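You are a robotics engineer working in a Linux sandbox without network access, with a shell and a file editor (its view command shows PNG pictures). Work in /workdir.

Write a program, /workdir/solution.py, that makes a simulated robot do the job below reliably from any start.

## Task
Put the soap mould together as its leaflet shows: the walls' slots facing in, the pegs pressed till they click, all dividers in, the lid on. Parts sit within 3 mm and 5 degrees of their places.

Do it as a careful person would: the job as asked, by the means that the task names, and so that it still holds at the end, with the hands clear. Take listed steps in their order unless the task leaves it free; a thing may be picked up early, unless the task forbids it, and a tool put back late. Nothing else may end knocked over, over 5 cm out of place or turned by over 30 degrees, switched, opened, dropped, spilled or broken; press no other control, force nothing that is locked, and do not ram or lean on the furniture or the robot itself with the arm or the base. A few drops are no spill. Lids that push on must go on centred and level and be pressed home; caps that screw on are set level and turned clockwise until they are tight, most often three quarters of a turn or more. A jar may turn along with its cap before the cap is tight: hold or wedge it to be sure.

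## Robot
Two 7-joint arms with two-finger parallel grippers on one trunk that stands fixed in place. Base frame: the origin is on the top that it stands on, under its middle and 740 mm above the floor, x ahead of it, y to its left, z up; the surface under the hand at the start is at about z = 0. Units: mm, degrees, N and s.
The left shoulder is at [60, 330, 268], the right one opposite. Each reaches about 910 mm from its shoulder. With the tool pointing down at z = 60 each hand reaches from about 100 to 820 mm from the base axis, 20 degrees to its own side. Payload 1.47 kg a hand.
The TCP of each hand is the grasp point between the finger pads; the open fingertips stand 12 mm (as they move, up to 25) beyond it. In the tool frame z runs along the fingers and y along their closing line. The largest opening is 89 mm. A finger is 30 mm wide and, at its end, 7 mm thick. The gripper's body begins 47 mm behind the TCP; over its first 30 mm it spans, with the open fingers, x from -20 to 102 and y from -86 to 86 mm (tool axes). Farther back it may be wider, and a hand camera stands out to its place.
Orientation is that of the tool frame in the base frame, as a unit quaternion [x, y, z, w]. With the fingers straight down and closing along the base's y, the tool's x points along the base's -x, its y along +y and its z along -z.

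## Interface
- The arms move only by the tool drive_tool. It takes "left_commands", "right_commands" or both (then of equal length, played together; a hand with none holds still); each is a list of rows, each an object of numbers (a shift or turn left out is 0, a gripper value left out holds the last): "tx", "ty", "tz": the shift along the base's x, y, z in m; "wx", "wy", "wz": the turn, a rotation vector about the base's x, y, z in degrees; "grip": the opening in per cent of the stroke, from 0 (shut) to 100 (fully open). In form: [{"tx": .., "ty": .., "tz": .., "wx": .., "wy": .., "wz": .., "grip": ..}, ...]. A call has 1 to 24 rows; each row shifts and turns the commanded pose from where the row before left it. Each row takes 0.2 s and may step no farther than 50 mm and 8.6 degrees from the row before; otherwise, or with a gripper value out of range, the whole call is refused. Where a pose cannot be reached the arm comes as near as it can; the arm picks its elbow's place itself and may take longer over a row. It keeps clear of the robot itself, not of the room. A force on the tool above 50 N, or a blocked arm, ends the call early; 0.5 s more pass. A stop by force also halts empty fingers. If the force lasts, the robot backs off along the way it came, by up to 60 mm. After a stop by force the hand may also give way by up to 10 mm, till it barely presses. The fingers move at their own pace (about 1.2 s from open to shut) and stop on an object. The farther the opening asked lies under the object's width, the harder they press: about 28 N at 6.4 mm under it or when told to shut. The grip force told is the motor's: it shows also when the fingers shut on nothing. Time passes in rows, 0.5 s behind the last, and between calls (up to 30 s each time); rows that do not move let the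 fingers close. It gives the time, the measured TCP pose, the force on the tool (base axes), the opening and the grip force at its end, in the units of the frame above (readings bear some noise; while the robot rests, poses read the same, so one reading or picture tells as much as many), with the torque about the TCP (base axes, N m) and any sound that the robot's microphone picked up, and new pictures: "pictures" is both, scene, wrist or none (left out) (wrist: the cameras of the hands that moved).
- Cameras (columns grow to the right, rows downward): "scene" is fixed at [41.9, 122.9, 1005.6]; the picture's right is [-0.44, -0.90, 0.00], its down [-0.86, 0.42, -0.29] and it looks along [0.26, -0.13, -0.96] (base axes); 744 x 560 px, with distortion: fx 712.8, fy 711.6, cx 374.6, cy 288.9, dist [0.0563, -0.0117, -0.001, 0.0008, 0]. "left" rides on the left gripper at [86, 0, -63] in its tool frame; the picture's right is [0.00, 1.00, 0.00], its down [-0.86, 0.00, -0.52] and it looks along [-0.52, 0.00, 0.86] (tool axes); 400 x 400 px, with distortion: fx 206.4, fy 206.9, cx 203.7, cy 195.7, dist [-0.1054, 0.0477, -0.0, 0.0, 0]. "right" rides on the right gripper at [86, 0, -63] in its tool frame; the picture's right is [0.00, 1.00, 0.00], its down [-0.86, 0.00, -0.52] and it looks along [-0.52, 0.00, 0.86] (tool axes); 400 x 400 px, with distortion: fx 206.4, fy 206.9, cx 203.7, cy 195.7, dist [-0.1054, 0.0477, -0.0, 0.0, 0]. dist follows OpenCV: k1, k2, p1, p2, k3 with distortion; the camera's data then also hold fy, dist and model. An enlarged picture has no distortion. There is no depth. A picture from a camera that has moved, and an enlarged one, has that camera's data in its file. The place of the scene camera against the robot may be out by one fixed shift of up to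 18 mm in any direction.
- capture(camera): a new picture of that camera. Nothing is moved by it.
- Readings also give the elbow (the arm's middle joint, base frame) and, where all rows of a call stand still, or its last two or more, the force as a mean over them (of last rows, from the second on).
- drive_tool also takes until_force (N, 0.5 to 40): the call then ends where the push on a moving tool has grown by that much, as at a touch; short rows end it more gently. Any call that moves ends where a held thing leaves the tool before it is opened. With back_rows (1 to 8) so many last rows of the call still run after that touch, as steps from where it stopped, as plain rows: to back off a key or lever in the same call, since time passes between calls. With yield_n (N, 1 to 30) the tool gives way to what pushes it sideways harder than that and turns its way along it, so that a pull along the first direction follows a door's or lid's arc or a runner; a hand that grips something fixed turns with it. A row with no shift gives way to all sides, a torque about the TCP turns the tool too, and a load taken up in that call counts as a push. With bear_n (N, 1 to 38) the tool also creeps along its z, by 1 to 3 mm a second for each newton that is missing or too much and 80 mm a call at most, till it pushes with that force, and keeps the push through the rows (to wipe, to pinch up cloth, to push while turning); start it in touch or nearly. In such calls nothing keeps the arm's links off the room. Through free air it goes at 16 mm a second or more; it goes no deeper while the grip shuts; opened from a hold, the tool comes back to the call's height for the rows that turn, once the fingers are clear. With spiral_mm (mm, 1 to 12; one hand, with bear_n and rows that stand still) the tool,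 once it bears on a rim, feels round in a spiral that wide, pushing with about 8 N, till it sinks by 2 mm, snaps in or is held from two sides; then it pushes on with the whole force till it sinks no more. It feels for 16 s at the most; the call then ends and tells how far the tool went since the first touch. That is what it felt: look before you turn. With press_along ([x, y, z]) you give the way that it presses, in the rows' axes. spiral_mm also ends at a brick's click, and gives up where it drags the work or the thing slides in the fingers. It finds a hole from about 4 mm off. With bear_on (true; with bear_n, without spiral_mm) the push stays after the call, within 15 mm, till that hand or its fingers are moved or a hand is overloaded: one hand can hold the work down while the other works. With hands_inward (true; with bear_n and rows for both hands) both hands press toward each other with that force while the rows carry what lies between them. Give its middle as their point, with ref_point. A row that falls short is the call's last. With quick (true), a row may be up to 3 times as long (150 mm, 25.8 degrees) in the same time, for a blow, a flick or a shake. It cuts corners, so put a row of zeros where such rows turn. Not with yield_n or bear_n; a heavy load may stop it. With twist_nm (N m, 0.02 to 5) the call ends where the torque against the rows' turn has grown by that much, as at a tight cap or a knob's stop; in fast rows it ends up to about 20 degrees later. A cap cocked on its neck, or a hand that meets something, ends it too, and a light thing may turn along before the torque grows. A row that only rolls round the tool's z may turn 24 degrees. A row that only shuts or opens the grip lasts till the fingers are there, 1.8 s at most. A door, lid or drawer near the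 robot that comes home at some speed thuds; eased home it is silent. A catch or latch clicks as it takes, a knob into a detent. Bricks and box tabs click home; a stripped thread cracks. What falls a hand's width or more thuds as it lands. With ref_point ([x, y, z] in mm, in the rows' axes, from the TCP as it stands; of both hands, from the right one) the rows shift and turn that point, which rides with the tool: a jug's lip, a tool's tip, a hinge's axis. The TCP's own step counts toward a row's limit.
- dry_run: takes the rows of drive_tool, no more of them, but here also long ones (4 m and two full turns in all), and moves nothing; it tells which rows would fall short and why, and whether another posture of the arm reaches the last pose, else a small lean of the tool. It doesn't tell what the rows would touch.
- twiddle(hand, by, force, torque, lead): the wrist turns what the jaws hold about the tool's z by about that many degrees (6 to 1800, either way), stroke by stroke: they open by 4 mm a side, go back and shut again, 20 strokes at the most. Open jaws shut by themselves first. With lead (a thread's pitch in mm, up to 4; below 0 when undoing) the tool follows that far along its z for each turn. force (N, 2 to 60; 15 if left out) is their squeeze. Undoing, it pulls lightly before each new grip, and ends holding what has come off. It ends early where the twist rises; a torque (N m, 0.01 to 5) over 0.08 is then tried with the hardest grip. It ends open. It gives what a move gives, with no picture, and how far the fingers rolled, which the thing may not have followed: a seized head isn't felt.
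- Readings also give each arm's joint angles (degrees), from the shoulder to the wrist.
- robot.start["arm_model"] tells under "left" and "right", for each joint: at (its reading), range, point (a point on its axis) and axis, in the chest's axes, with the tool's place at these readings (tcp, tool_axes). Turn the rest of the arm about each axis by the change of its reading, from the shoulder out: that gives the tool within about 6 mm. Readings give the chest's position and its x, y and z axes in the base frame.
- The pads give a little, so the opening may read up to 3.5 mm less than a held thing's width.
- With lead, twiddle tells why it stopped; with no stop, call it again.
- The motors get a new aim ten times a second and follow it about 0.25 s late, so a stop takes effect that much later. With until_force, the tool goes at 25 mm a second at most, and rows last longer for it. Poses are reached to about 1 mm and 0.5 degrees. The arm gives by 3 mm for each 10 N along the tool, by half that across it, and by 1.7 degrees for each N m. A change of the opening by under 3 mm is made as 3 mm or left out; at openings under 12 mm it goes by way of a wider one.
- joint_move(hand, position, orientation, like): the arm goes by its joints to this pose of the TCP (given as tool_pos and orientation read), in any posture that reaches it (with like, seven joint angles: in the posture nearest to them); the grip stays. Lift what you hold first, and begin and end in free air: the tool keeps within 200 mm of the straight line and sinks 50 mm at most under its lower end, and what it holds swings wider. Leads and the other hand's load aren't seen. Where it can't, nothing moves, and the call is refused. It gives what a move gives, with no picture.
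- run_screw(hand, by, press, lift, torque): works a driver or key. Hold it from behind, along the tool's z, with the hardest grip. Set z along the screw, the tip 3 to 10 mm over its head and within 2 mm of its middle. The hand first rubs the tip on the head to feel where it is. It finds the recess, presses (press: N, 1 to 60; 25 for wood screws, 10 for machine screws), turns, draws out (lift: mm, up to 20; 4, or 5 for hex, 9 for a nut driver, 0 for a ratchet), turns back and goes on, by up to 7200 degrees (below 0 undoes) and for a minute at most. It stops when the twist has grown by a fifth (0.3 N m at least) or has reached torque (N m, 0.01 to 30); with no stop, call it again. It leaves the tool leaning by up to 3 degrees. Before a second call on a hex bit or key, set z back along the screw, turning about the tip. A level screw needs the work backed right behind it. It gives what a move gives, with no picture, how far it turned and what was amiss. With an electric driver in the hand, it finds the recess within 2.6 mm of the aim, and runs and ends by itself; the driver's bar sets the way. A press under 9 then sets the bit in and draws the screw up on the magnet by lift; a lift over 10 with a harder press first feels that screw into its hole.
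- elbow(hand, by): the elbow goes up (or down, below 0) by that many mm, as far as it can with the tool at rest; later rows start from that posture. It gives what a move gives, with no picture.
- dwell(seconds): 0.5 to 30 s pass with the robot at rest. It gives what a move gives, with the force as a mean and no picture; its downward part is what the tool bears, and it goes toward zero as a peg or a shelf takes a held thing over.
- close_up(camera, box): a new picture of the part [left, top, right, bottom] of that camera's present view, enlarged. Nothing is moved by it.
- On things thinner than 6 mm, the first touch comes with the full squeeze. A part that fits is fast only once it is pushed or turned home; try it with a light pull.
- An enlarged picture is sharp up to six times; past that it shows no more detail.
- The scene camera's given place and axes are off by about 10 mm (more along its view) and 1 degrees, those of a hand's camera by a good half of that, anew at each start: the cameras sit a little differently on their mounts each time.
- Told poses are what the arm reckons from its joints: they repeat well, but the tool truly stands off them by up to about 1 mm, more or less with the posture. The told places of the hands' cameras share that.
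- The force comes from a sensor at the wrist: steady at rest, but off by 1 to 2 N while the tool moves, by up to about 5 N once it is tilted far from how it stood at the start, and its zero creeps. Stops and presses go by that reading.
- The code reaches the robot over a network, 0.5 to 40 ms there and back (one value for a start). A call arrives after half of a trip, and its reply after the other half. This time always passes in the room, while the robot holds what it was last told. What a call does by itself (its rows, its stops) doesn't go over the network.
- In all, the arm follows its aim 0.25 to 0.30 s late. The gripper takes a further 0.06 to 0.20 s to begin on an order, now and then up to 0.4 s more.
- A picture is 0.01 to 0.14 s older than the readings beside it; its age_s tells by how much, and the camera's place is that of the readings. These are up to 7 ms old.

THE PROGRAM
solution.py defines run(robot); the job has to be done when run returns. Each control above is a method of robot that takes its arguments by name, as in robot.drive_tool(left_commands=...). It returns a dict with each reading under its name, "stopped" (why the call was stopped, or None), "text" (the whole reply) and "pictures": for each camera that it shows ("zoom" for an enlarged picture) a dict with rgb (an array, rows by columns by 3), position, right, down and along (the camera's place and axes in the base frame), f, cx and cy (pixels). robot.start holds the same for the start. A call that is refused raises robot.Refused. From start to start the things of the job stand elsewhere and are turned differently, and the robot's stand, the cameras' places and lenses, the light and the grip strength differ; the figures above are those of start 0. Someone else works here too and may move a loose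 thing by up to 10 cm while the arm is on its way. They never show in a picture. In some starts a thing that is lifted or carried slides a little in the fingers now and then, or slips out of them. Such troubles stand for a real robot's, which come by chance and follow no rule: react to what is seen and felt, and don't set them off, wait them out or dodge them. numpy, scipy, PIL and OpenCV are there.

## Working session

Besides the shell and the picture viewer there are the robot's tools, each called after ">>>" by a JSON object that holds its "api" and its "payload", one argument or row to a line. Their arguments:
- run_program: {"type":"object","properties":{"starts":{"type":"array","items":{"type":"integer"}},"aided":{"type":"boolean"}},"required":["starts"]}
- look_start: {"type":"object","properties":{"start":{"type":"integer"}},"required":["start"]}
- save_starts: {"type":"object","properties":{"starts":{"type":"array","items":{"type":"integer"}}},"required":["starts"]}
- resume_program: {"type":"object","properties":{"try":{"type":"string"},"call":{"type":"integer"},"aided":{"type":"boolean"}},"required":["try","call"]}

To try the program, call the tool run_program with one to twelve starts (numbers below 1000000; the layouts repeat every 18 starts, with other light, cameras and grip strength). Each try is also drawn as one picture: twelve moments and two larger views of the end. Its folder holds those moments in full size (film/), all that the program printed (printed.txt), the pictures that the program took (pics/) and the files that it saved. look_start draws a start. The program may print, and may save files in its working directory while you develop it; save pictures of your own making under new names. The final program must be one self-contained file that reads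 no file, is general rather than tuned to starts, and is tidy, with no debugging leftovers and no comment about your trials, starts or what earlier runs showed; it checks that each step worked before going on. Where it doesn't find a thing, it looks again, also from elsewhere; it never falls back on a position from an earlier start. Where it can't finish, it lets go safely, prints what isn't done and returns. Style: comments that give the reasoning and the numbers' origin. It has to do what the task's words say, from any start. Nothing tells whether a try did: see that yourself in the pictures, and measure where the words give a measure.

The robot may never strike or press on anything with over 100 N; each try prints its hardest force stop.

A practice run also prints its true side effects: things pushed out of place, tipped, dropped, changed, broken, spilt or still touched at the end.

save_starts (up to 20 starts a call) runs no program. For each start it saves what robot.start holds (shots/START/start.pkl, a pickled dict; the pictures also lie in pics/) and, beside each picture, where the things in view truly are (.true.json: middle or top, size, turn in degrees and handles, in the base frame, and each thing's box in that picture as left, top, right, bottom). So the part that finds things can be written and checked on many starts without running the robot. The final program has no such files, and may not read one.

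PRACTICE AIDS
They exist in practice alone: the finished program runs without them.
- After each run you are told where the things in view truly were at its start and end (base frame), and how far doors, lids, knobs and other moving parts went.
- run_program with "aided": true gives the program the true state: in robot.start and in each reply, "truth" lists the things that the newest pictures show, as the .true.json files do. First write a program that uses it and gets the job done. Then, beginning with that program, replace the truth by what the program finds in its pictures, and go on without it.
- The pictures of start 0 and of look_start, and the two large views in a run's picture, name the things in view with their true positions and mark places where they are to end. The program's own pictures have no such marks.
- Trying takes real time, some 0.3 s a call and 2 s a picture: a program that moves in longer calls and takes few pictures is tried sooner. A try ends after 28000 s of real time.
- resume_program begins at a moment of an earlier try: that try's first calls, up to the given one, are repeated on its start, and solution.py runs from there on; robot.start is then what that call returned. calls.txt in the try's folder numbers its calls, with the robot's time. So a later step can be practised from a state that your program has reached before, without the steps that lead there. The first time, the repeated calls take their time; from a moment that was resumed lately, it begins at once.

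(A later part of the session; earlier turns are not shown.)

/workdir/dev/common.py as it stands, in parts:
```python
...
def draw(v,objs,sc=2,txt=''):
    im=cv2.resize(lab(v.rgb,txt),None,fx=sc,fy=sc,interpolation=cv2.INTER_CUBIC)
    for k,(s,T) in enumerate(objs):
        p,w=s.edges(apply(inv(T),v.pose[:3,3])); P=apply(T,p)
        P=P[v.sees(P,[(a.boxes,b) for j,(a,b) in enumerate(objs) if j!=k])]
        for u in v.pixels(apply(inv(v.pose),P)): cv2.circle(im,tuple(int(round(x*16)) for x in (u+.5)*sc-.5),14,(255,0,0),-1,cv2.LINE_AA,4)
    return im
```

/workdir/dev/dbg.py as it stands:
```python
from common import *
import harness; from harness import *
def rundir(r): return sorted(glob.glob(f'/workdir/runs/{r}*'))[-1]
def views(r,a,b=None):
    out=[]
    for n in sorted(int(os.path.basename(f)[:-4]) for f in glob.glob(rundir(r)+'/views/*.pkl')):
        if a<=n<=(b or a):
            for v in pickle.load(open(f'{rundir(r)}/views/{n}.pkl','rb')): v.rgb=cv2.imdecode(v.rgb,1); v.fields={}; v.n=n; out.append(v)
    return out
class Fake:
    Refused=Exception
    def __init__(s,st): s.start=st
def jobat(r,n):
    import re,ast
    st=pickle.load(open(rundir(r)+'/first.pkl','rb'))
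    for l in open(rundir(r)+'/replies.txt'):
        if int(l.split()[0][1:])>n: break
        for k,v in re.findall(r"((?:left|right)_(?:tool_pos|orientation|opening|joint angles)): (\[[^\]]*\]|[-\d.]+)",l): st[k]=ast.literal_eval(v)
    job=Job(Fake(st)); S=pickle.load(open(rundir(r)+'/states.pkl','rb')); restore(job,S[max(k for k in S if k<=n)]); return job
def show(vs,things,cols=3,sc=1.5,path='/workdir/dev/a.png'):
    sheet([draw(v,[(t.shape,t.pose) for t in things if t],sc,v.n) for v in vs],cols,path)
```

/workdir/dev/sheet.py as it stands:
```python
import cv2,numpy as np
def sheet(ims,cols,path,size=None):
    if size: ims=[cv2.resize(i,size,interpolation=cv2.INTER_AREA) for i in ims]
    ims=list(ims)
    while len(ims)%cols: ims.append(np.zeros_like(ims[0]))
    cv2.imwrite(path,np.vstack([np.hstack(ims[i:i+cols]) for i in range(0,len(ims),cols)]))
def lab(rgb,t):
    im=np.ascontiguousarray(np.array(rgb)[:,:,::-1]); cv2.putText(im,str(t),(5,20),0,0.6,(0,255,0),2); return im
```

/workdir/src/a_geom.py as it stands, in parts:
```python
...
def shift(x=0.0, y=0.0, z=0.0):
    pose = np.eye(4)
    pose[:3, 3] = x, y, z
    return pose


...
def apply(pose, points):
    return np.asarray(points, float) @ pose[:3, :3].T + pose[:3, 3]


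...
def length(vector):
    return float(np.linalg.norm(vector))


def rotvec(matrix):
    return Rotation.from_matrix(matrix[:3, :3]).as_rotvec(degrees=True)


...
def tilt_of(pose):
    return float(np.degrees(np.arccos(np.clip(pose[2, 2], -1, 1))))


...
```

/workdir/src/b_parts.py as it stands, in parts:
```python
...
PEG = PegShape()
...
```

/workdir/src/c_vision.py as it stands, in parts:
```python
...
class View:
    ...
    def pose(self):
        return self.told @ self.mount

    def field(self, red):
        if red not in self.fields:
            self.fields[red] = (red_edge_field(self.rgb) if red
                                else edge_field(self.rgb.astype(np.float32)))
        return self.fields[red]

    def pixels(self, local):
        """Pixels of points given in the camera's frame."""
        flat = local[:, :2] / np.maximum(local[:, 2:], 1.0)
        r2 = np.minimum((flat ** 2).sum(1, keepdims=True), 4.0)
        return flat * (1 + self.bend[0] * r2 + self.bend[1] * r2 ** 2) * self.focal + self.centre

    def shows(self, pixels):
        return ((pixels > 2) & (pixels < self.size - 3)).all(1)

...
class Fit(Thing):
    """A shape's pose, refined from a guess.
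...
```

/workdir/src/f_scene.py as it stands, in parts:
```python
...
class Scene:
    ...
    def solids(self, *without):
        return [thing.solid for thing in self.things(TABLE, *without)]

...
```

```bash
cd /workdir && cat dev/common.py && cat runs/011_start1/log.txt && ls runs runs/011_start1 && grep -n "spiral" runs/011_start1/replies.txt | cut -c1-700
```

```text
import os; os.environ['OPENBLAS_NUM_THREADS']='1'
import sys,pickle,glob,time; sys.path[:0]=['/workdir/src','/workdir/dev']
from f_scene import *
from sheet import *
np.set_printoptions(precision=2,suppress=True,linewidth=170)
SH={'soap mould base':BASE,'pale side wall':SIDE,'dark end wall':END,'long divider':LONG,'short divider':SHORT,'mould lid':LID,'red locking peg':PEG,'mould parts board':BOARD,'divider rack':RACK}
def tpose(t):
    s=SH[t['name']]; return shift(*t['centre'])@turn(EZ,t['yaw'])@turn(EX,90 if t['tilt']>80 else 0)@shift(*-s.middle)
def draw(v,objs,sc=2,txt=''):
    im=cv2.resize(lab(v.rgb,txt),None,fx=sc,fy=sc,interpolation=cv2.INTER_CUBIC)
    for k,(s,T) in enumerate(objs):
        p,w=s.edges(apply(inv(T),v.pose[:3,3])); P=apply(T,p)
        P=P[v.sees(P,[(a.boxes,b) for j,(a,b) in enumerate(objs) if j!=k])]
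        for u in v.pixels(apply(inv(v.pose),P)): cv2.circle(im,tuple(int(round(x*16)) for x in (u+.5)*sc-.5),14,(255,0,0),-1,cv2.LINE_AA,4)
    return im
#16 23s calib left [ 3.79  4.06 -5.31] [-0.15 -0.06 -0.03] [351.47 123.64] 176.04 0.14
#25 44s calib right [-0.49  3.48  3.46] [ 0.18  0.31 -0.23] [350.57 123.69] 176.03 0.15
#59 64s survey 24 21 leaflet0.56(637,108,133) rack0.54(375,397,9) board0.69(376,-181,18) lid0.75(458,-181,27) long0.73(363,397,24) end0.68(332,-151,32) side0.65(265,398,31) side0.66(315,397,31) end0.67(259,-151,31) short0.88(489,395,25) short0.88(447,395,25) short0.80(405,396,24) peg0.76(427,-342,9) peg0.74(169,-287,8) peg0.78(338,-322,10) peg0.88(292,-268,37)
#59 64s side wall
#68 95s   inspect 0.66 [264.61 398.78  31.88] [-0.23  0.38  1.17] 0.4
#68 95s   pick left seat 0.6 lean 0 26.0 [ 0.    0.   44.92]
#73 99s   hover 0.88 [-0.65  0.22  0.21] [-0.1   0.06 -0.01]
#77 103s   down [-0.54 -0.37 -0.41] [-0.03  0.14  0.1 ] None
#78 104s   grip 12.0 12 [-0.3 -0.4  0.1]
#82 106s   load 0.79 0.79 146 [-0.19  0.11 -0.45] [-0.16  0.05  0.08]
#89 108s   load 0.73 0.73 148 [ 0.82 -0.23  0.56] [-0.19  0.14  0.03]
#89 108s   mould 0.76 728 [-0.63  0.82  0.32] [-0.07 -0.22  0.11]
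#96 111s   load 0.74 0.74 153 [-0.11 -0.17  0.05] [ 0.07  0.04 -0.11]
#96 111s   mould 0.76 662 [ 0.23 -0.14  0.53] [ 0.17 -0.26  0.04]
#98 114s   lower [ 0.32  0.02 -0.88] [-0.12  0.15  0.04] [-0.2 -0.1  0.6] stopped in row 8 (left hand): the force on the tool changed by as much as was asked; the commanded pose now lies on the row's line, as far along as the tool got
#109 122s   mould 0.76 1344 [-0.03 -0.5   0.42] [-0.03 -0.18 -0.15]
#109 122s   check 0.75 [ 0.73 -0.31 -0.05] [-0.27 -0.13  0.19]
#109 122s side wall
#115 129s   inspect 0.71 [314.08 397.79  31.52] [-0.6   0.38  0.38] 0.1
#115 129s   pick left seat 0.7 lean 0 26.0 [ 0.    0.   44.92]
#120 133s   hover 0.88 [-0.25  0.21  0.25] [-0.21 -0.06  0.01]
#124 137s   down [-0.37  0.18 -0.79] [ 0.11  0.08 -0.17] None
#125 138s   grip 12.0 12 [-0.1 -0.2  0.4]
#129 141s   load 0.72 0.72 146 [ 0.29 -0.12 -0.38] [-0.15  0.03 -0.05]
#136 146s   load 0.78 0.78 140 [-0.5  -0.54 -0.14] [ 0.01 -0.45  0.  ]
#136 146s   mould 0.72 697 [-0.29 -0.37  0.62] [ 0.13 -0.26  0.1 ]
#143 148s   load 0.72 0.72 151 [0.13 0.01 0.32] [-0.01  0.21  0.01]
#143 148s   mould 0.7 694 [-0.35  0.02  0.23] [ 0.29 -0.28 -0.16]
#145 151s   lower [-0.27  0.11  5.86] [-0.15  0.17  0.16] [ 0.1 -0.3 -0.4] stopped in row 5 (left hand): the force on the tool changed by as much as was asked; the commanded pose now lies on the row's line, as far along as the tool got
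#146 169s   spiral [-0.57 -0.29 -0.74] [-0.05 -0.07  0.51] time: 168.7
left_tool_pos: [345.8, 65.7, 59.0]
left_orientation: [0.031, 1.0, 0.001, 0.001]
left_ft_force: [1.7, 0.6, 4.6]
left_mean force: [-0.87, 0.41, 5.2]
left_wrist_torque: [0.06, -0.02, -0.18]
left_opening: 12.0
left_gripper_force: 25.4
left_joint angles: [41.3, 3.2, 1.5, 145.4, -0.4, 31.4, -1
#147 170s   lower [-0.57  0.01 -0.74] [-0.39 -0.17  0.28] [ 2.2 -1.5  0.2] stopped in row 2 (left hand): the force on the tool changed by as much as was asked; the commanded pose now lies on the row's line, as far along as the tool got
#158 180s   mould 0.73 1503 [ 0.52  0.02 -0.23] [-0.12 -0.   -0.24]
#158 180s   check 0.72 [-0.58  0.35  0.46] [ 0.53 -0.26  0.14]
#158 180s end wall
#164 186s   inspect 0.73 [ 260.08 -150.52   32.22] [0.69 0.32 1.02] 0.1
#164 186s   pick right seat 0.6 lean 0 26.0 [ 0.    0.   44.92]
#169 194s   hover 0.82 [-1.28  0.67 -0.19] [-0.   -0.22 -0.04]
#173 198s   down [-0.25  0.14 -0.64] [0.12 0.18 0.07] None
#174 199s   grip 12.0 12 [0.  0.3 0.1]
#178 202s   load 0.78 0.77 184 [-0.69  0.18  0.58] [ 0.03 -0.12  0.09]
#184 204s   load 0.82 0.81 208 [ 0.22  0.28 -0.36] [-0.12 -0.35 -0.11]
#184 204s   mould 0.72 869 [-1.11  0.2  -0.17] [ 0.15 -0.07 -0.04]
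#189 206s   load 0.8 0.8 148 [-0.13 -0.01 -0.18] [-0.01 -0.05  0.01]
#189 206s   mould 0.72 804 [-0.19  0.22  0.15] [ 0.16 -0.13  0.05]
#191 211s   lower [ 0.74 -0.11 23.51] [-0.21 -0.12  0.11] [-0.1  0.2 -0.3] stopped in row 15 (right hand): the force on the tool changed by as much as was asked; the commanded pose now lies on the row's line, as far along as the tool got
#192 230s   spiral [ 0.34  0.69 -0.99] [ 0.19 -0.21 -0.95] time: 230.1
left_tool_pos: [189.6, 579.9, 320.3]
left_orientation: [0.94, 0.342, 0.001, 0.0]
left_ft_force: [0.0, 0.2, 0.1]
left_mean force: [-0.22, -0.07, -0.05]
left_wrist_torque: [-0.01, -0.01, 0.0]
left_opening: 88.4
left_gripper_force: 0.1
left_joint angles: [-64.2, -39.1, 1.2, 135.5, 0.7, 83.4
#193 231s   lower [ 1.14  0.29 -0.99] [ 0.2   0.11 -0.13] [0.1 0.4 0.4] stopped in row 2 (right hand): the force on the tool changed by as much as was asked; the commanded pose now lies on the row's line, as far along as the tool got
#202 242s   mould 0.81 870 [ 1.18 -0.73  0.14] [-0.23 -0.06 -0.17]
#202 242s   check 0.75 [ 0.3   0.29 -0.12] [0.3  0.04 0.1 ]
#202 242s end wall
#212 248s   inspect 0.74 [ 330.9  -150.17   31.91] [-0.62  0.62  0.2 ] 0.1
#212 248s   pick right seat 1.0 lean 0 26.0 [ 0.    0.   44.92]
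#216 252s   hover 0.82 [-0.28 -0.24 -0.22] [ 0.17 -0.19 -0.01]
#220 256s   down [-0.04  0.06 -0.43] [-0.13  0.2  -0.15] None
#221 258s   grip 12.0 12 [0.1 0.2 0.2]
#225 260s   load 0.76 0.76 176 [ 0.15  0.54 -0.57] [ 0.07 -0.45 -0.13]
#234 265s   load 0.75 0.75 278 [ 0.5  -0.57  0.47] [0.11 0.19 0.07]
#234 265s   mould 0.76 1074 [-0.38 -0.22 -0.51] [-0.17 -0.1   0.02]
#241 266s   load 0.77 0.77 209 [-0.03  0.12 -0.04] [0.04 0.09 0.06]
#241 266s   mould 0.77 936 [-0.23  0.03 -0.33] [-0.14 -0.07 -0.05]
#244 274s   lower [ 0.08 -0.06 -0.15] [ 0.06 -0.07  0.23] [0.3 0.4 0.1] stopped in row 3 (right hand): the force on the tool changed by as much as was asked; the commanded pose now lies on the row's line, as far along as the tool got
#257 287s   mould 0.68 1913 [ 1.58  0.6  -0.35] [ 0.26 -0.23  0.02]
#257 287s   check 0.7 [ 0.25 -0.48  0.8 ] [-0.29  0.69  0.44]
#257 287s peg
#263 299s   inspect 0.88 [ 291.75 -268.3    35.95] [-0.26  0.03 -1.38] 0.8
#263 299s   pick right seat 1.8 lean 1 30.0 [ 0.    0.   55.99]
#266 303s   hover 0.87 [-0.22  0.23 -0.05] [ 0.    0.01 -0.  ]
#270 307s   down [ 0.6  -0.41 -0.49] [0.17 0.01 0.14] None
#271 309s   grip 15.9 16.0 [0.  0.  0.7]
#274 311s   load 0.66 0.67 57 [-1.89  0.29 -0.02] [ 0.02 -0.15 -0.  ]
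#281 314s   load 0.23 0.22 89 [-0.99 -0.3   0.51] [ 0.01 -0.11 -0.  ]
#281 314s Traceback (most recent call last):
  File "/workdir/dev/harness.py", line 53, in guarded
    try: f()
         ~^^
  File "/workdir/src/h_job.py", line 295, in run
    self.seat(self.fetch(kind), kind)
    ~~~~~~~~~^^^^^^^^^^^^^^^^^^^^^^^^
  File "/workdir/src/h_job.py", line 265, in seat
    self.see_load(arm, views)
    ~~~~~~~~~~~~~^^^^^^^^^^^^
  File "/workdir/src/h_job.py", line 137, in see_load
    raise Trouble("it does not sit in the fingers as it should")
e_arm.Trouble: it does not sit in the fingers as it should

runs:
002_start9
003_start14
004_start9
005_start9
006_start18
006_start22
007_start36
007_start38
007_start40
007_start41
007_start44
007_start46
007_start47
007_start48
007_start50
007_start51
007_start52
007_start53
008_start14
009_start1
010_start1
011_start1
011_start3

runs/011_start1:
calls.txt
film
film.png
first.pkl
log.txt
pics
printed.txt
replies.txt
solution.py
states.pkl
views
54:#146 drive_tool [('bear_n', 6.0), ('press_along', [0, 0, -1]), ('spiral_mm', 1.5)] "time: 168.7\nleft_tool_pos: [345.8, 65.7, 59.0]\nleft_orientation: [0.031, 1.0, 0.001, 0.001]\nleft_ft_force: [1.7, 0.6, 4.6]\nleft_mean force: [-0.87, 0.41, 5.2]\nleft_wrist_torque: [0.06, -0.02, -0.18]\nleft_opening: 12.0\nleft_gripper_force: 25.4\nleft_joint angles: [41.3, 3.2, 1.5, 145.4, -0.4, 31.4, -140.4]\nleft_elbow: [111.1, 283.9, 557.9]\nright_tool_pos: [190.3, -579.9, 319.8]\nright_orientation: [0.94, -0.341, 0.001, -0.002]\nright_ft_force: [0.1, 0.0, -0.1]\nright_mean force: [0.17, 0.12, 0.0]\nright_wrist_torque: [-0.01, 0.01, 0.01]\nright_opening: 88.8\nright_gripper_force: 0.1\nright_joint an
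77:#192 drive_tool [('bear_n', 6.0), ('press_along', [0, 0, -1]), ('spiral_mm', 1.5)] "time: 230.1\nleft_tool_pos: [189.6, 579.9, 320.3]\nleft_orientation: [0.94, 0.342, 0.001, 0.0]\nleft_ft_force: [0.0, 0.2, 0.1]\nleft_mean force: [-0.22, -0.07, -0.05]\nleft_wrist_torque: [-0.01, -0.01, 0.0]\nleft_opening: 88.4\nleft_gripper_force: 0.1\nleft_joint angles: [-64.2, -39.1, 1.2, 135.5, 0.7, 83.4, -23.4]\nleft_elbow: [-2.1, 199.9, 528.9]\nright_tool_pos: [258.1, 131.5, 59.3]\nright_orientation: [0.738, 0.674, 0.007, -0.004]\nright_ft_force: [-0.9, -1.1, 4.5]\nright_mean force: [-0.87, -0.45, 4.57]\nright_wrist_torque: [0.18, 0.11, 0.05]\nright_opening: 12.0\nright_gripper_force: 24.6\nright_join
```

```bash
cd /workdir && grep "^#146" runs/011_start1/replies.txt | cut -c700-2000; echo; grep "^#145" runs/011_start1/replies.txt | cut -c600-2000; tail -5 runs/011_start3/log.txt; tail -3 runs/011_start3/replies.txt | cut -c1-900; head -30 runs/011_start1/calls.txt | cut -c1-200
```

```text
es: [-64.4, -38.8, 1.2, 135.4, 1.0, 83.5, -23.6]\nright_elbow: [-0.9, -201.0, 529.0]\nleft joints allow a turn about the tool's z of: [30.0, -310.0]\nthe left tool went since the first touch: [-0.8, -0.1, -1.1]\nchest position: [-0.1, 0.2, 268.0]\nchest axes: [[1.0, 0.0, 0.0001], [0.0, 1.0, 0.0], [-0.0001, 0.0, 1.0]]"

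 1.2, 135.4, 1.0, 83.5, -23.6]\nright_elbow: [-0.9, -201.0, 529.0]\nleft joints allow a turn about the tool's z of: [30.0, -310.0]\nchest position: [-0.1, 0.2, 268.0]\nchest axes: [[1.0, 0.0, 0.0], [0.0, 1.0, 0.0], [0.0, 0.0, 1.0]]\nstopped in row 5 (left hand): the force on the tool changed by as much as was asked; the commanded pose now lies on the row's line, as far along as the tool got"
    ~~~~~~~~^^^^^^^^^^^^^^
  File "/workdir/src/e_arm.py", line 106, in jump
    raise Trouble(f"the {self.side} arm cannot get there: {refusal}") from None
e_arm.Trouble: the right arm cannot get there: it found no way there; nothing moved

#13 joint_move [('hand', 'left')] 'time: 20.0\nleft_tool_pos: [302.6, 140.7, 249.8]\nleft_orientation: [-0.159, 0.987, -0.001, 0.0]\nleft_ft_force: [0.0, -0.5, 0.3]\nleft_wrist_torque: [0.07, -0.01, 0.0]\nleft_opening: 88.8\nleft_gripper_force: 0.2\nleft_joint angles: [39.1, -33.3, -1.0, 143.4, -0.5, 69.8, -123.3]\nleft_elbow: [-29.9, 404.0, 542.0]\nright_tool_pos: [189.9, -580.1, 320.1]\nright_orientation: [0.939, -0.343, -0.001, 0.001]\nright_ft_force: [0.1, 0.0, -0.1]\nright_wrist_torque: [0.0, 0.01, 0.0]\nright_opening: 88.8\nright_gripper_force: 0.0\nright_joint angles: [-64.3, -39.0, 1.4, 135.5, 0.6, 83.4, -23.2]\nright_elbow: [-0.9, -200.1, 529.1]\nchest position: [0.0, -0.0, 268.0]\nchest axes: [[1.0, 0.0, 0.0], [0.0, 1.0, 0.0], [0.0, 0.0, 1.0]]'
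#15 joint_move [('hand', 'left')] 'time: 23.9\nleft_tool_pos: [202.6, 28.0, 249.6]\nleft_orientation: [0.935, -0.355, -0.001, -0.001]\nleft_ft_force: [-0.1, -0.1, 0.0]\nleft_wrist_torque: [0.03, -0.02, 0.0]\nleft_opening: 88.8\nleft_gripper_force: 0.1\nleft_joint angles: [62.5, -27.4, 2.0, 139.3, 0.9, 68.3, 22.3]\nleft_elbow: [18.1, 408.1, 551.8]\nright_tool_pos: [189.9, -580.1, 320.1]\nright_orientation: [0.939, -0.343, -0.001, 0.001]\nright_ft_force: [0.3, 0.3, 0.1]\nright_wrist_torque: [-0.04, 0.05, 0.0]\nright_opening: 88.8\nright_gripper_force: 0.0\nright_joint angles: [-64.3, -39.0, 1.4, 135.5, 0.6, 83.4, -23.2]\nright_elbow: [-0.9, -200.1, 529.1]\nchest position: [0.0, -0.0, 268.0]\nchest axes: [[1.0, 0.0, 0.0], [0.0, 1.0, 0.0], [0.0, 0.0, 1.0]]'
#17 joint_move [('hand', 'left')] 'time: 27.5\nleft_tool_pos: [189.9, 579.9, 320.2]\nleft_orientation: [0.94, 0.342, 0.001, 0.002]\nleft_ft_force: [0.3, -0.1, -0.1]\nleft_wrist_torque: [0.03, 0.05, 0.0]\nleft_opening: 88.8\nleft_gripper_force: 0.2\nleft_joint angles: [-64.4, -38.9, 1.2, 135.4, 1.0, 83.6, -23.6]\nleft_elbow: [-1.0, 199.9, 528.9]\nright_tool_pos: [189.9, -580.1, 320.1]\nright_orientation: [0.939, -0.343, -0.001, 0.001]\nright_ft_force: [0.1, 0.2, 0.0]\nright_wrist_torque: [-0.03, 0.01, 0.0]\nright_opening: 88.8\nright_gripper_force: 0.1\nright_joint angles: [-64.3, -39.0, 1.4, 135.5, 0.6, 83.4, -23.2]\nright_elbow: [-0.9, -200.1, 529.1]\nchest position: [0.0, -0.0, 268.0]\nchest axes: [[1.0, 0.0, 0.0], [0.0, 1.0, 0.0], [0.0, 0.0, 1.0]]'
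1 3.1 s joint_move
2 6.2 s joint_move
3 6.3 s close_up
4 6.3 s close_up
5 6.3 s close_up
6 6.4 s close_up
7 6.4 s close_up
8 6.4 s close_up
9 9.3 s joint_move
10 9.3 s close_up
11 13.1 s joint_move
12 13.1 s close_up
13 18.9 s joint_move
14 18.9 s close_up
15 22.7 s joint_move
16 22.7 s close_up
17 26.0 s joint_move
18 30.2 s joint_move
19 30.2 s close_up
20 34.6 s joint_move
21 34.6 s close_up
22 40.3 s joint_move
23 40.4 s close_up
24 44.0 s joint_move
25 44.0 s close_up
26 47.0 s joint_move
27 49.0 s joint_move
28 49.0 s close_up
29 49.0 s close_up
30 49.0 s close_up
```

```bash
cd /workdir && grep -o "tool went since[^]]*]" runs/011_start1/replies.txt; cat > dev/t10.py <<'E'
from dbg import *
import c_vision
for n in (274,281):
    job=jobat('011_start1',n if n==274 else 274); j2=jobat('011_start1',n); arm=j2.arms[1]; arm.load=job.arms[1].load
    vs=views('011_start1',n)
    for red in (True,False):
        PEG.red=red
        held,pads=arm.held,arm.pose@shift(z=15)
        for sl in (SNUG,SLID):
            f=Fit(PEG,held.pose,vs,[],sl,pads); print(n,red,round(f.support,2),round(f.amount),(inv(arm.pose)@f.pose)[:3,3],(inv(arm.pose)@f.pose)[:3,2])
    if n==281:
        vs=[v for v in views('011_start1',274)+vs]
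        ims=[]
        for v in vs:
            a=jobat('011_start1',v.n).arms[1]; T=a.pose@inv(arm.pose)@f.pose
            px=v.pixels(apply(inv(v.pose)@T,PEG.corners))
            if v.shows(px).any(): ims.append(draw(v,[(PEG,T)],2,v.n))
        sheet(ims[:4],2,'/workdir/dev/a.png')
E
cd dev && python t10.py
```

```text
tool went since the first touch: [-0.8, -0.1, -1.1]
tool went since the first touch: [-0.1, 0.5, -1.1]
274 True 0.67 57 [-2.31  0.28 55.39] [ 0.  0. -1.]
274 True 0.68 56 [-3.5   0.24 57.36] [-0.03  0.   -1.  ]
274 False 0.69 58 [-1.89  0.16 55.05] [-0.  0. -1.]
274 False 0.7 56 [-2.51  0.19 56.4 ] [-0.03  0.   -1.  ]
281 True 0.23 89 [-2.97 -0.01 55.52] [ 0.01 -0.   -1.  ]
281 True 0.23 89 [-4.11  0.01 57.  ] [-0.01  0.   -1.  ]
281 False 0.77 86 [-2.44  0.03 55.27] [-0.02  0.   -1.  ]
281 False 0.77 89 [-2.77  0.04 56.1 ] [-0.04  0.   -1.  ]
```

View /workdir/dev/a.png

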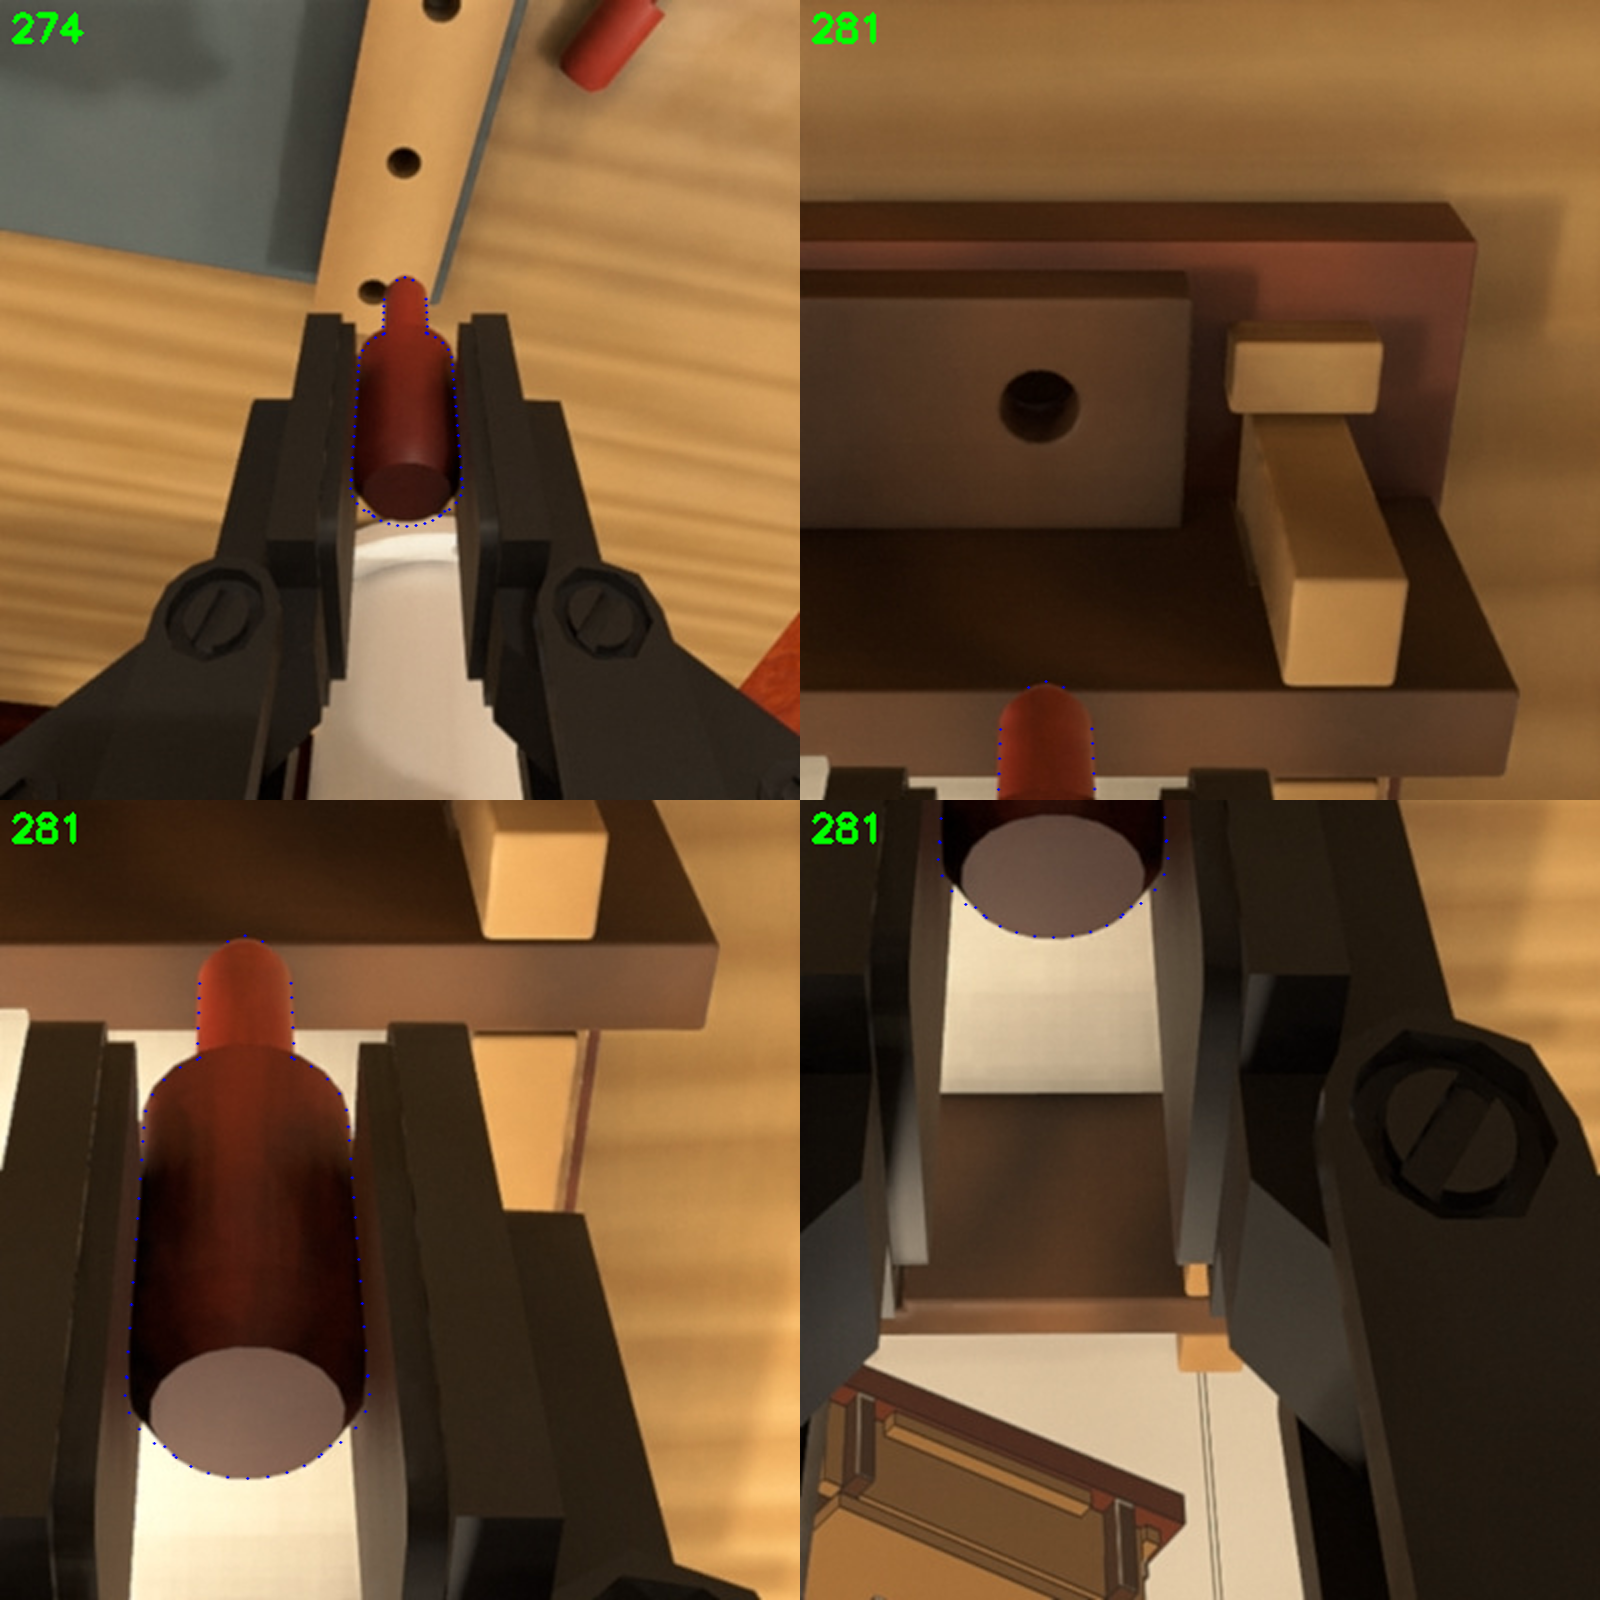

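```bash
cd /workdir/dev && cat > t11.py <<'E'
from dbg import *
for n in (73,82,89,96,120,129,136,143,169,178,184,189,225,234,241,266,274,281):
    j=jobat('011_start1',n); vs=views('011_start1',n)
    arm=min(j.arms,key=lambda a:length(a.pose[:3,3]-vs[0].told[:3,3]))
    print(n,*[ (np.round(D[:3,3],2),np.round(rotvec(D),2)) for D in [inv(arm.pose)@v.told@inv(CAMERA) for v in (vs[0],vs[-1])]])
j=jobat('011_start1',257); vs=views('011_start1',258,263); print(len(vs))
t=[t for t in j.scene.loose if t.shape is PEG][-1]
for mode in ('red','plain','sum'):
    for v in vs:
        v.fields={}
        if mode=='plain': v.fields[True]=v.field(False)
        if mode=='sum': v.fields[True]=v.field(False)+v.field(True)
    f=Fit(PEG,t.pose,vs,j.scene.solids(t),ROUGH_PEG); print(mode,round(f.support,2),f.middle,tilt_of(f.pose))
ims=[]
for v in vs:
    im=draw(v,[(PEG,f.pose)],6,''); c=((v.pixels(apply(inv(v.pose),[f.middle]))[0])*6).astype(int); ims.append(im[max(c[1]-400,0):c[1]+400,max(c[0]-400,0):c[0]+400])
sheet(ims,2,'/workdir/dev/a.png')
import json
print([ (x['centre'],x.get('size')) for x in json.load(open(glob.glob('/workdir/shots/1/pics/*scene.true.json')[0])) if 'peg' in x['name']] if 1 else 0)
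E
python t11.py 2>&1 | sed 's/array//g'
```

```text
73 (([-0.31,  0.06, -0.06]), ([-0.21, -0.11, -0.05])) (([-0.11,  0.15, -0.15]), ([-0.22, -0.1 , -0.04]))
82 (([-0.55,  0.45, -0.25]), ([-0.24, -0.16,  0.08])) (([-0.55,  0.55, -0.35]), ([-0.24, -0.16,  0.08]))
89 (([0.28, 0.31, 0.12]), ([-0.07,  0.04,  0.04])) (([ 0.57, -0.09,  0.23]), ([-0.08,  0.05,  0.1 ]))
96 (([0.14, 0.06, 0.17]), ([ 0.05,  0.01, -0.04])) (([0.28, 0.1 , 0.34]), ([ 0.03,  0.05, -0.06]))
120 (([-0.26,  0.41,  0.05]), ([-0.17, -0.  , -0.02])) (([-0.26,  0.36,  0.05]), ([-0.16, -0.  ,  0.  ]))
129 (([-0.26,  0.28, -0.05]), ([-0.14, -0.08, -0.04])) (([-0.25,  0.3 , -0.04]), ([-0.16, -0.08, -0.04]))
136 (([-0.57, -0.2 , -0.33]), ([ 0.07, -0.26, -0.06])) (([-0.66, -0.14, -0.42]), ([ 0.07, -0.26, -0.09]))
143 (([-0.47, -0.28, -0.01]), ([ 0.06, -0.25, -0.02])) (([-0.48, -0.19, -0.03]), ([ 0.06, -0.26, -0.01]))
169 (([-0.01,  0.21, -0.85]), ([-0.13, -0.1 , -0.08])) (([ 0.  ,  0.29, -0.83]), ([-0.13, -0.09, -0.07]))
178 (([-0.2 , -0.04, -0.9 ]), ([-0.13, -0.16,  0.08])) (([-0.1 ,  0.04, -0.81]), ([-0.11, -0.17,  0.08]))
184 (([-0.01,  0.18, -0.97]), ([-0.22, -0.12, -0.02])) (([-0.12,  0.18, -0.88]), ([-0.22, -0.12, -0.02]))
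189 (([-0.2 ,  0.19, -1.08]), ([-0.21, -0.14, -0.05])) (([-0.09,  0.12, -1.06]), ([-0.22, -0.13, -0.06]))
225 (([-0.32,  0.34, -1.13]), ([-0.13, -0.1 , -0.1 ])) (([-0.31,  0.36, -1.12]), ([-0.14, -0.09, -0.1 ]))
234 (([-0.01, -0.12, -0.83]), ([ 0.1 , -0.09, -0.03])) (([ 0.09,  0.  , -0.82]), ([ 0.09, -0.09, -0.05]))
241 (([-0.01,  0.06, -1.03]), ([ 0.1, -0.1,  0. ])) (([ 0.1 ,  0.05, -1.12]), ([ 0.09, -0.09,  0.01]))
266 (([ 0.02, -0.14, -0.55]), ([-0.12,  0.07,  0.  ])) (([ 0.02, -0.14, -0.55]), ([-0.12,  0.07,  0.  ]))
274 (([ 0.07, -0.08, -0.74]), ([-0.04,  0.04,  0.04])) (([ 0.07, -0.08, -0.74]), ([-0.04,  0.04,  0.04]))
281 (([-0.02,  0.14, -1.04]), ([ 0.09, -0.25, -0.07])) (([-0.38, -0.09, -1.1 ]), ([ 0.1 , -0.28, -0.11]))
2
red 0.87 [ 291.75 -268.28   35.97] 0.8019660119495927
plain 0.9 [ 291.67 -268.31   36.24] 0.8320305184035918
sum 0.94 [ 291.69 -268.32   36.14] 0.8035331170710871
Traceback (most recent call last):
  File "/workdir/dev/t11.py", line 19, in <module>
    print([ (x['centre'],x.get('size')) for x in json.load(open(glob.glob('/workdir/shots/1/pics/*scene.true.json')[0])) if 'peg' in x['name']] if 1 else 0)
                                                                                                                                     ~^^^^^^^^
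TypeError: string indices must be integers, not 'str'
```

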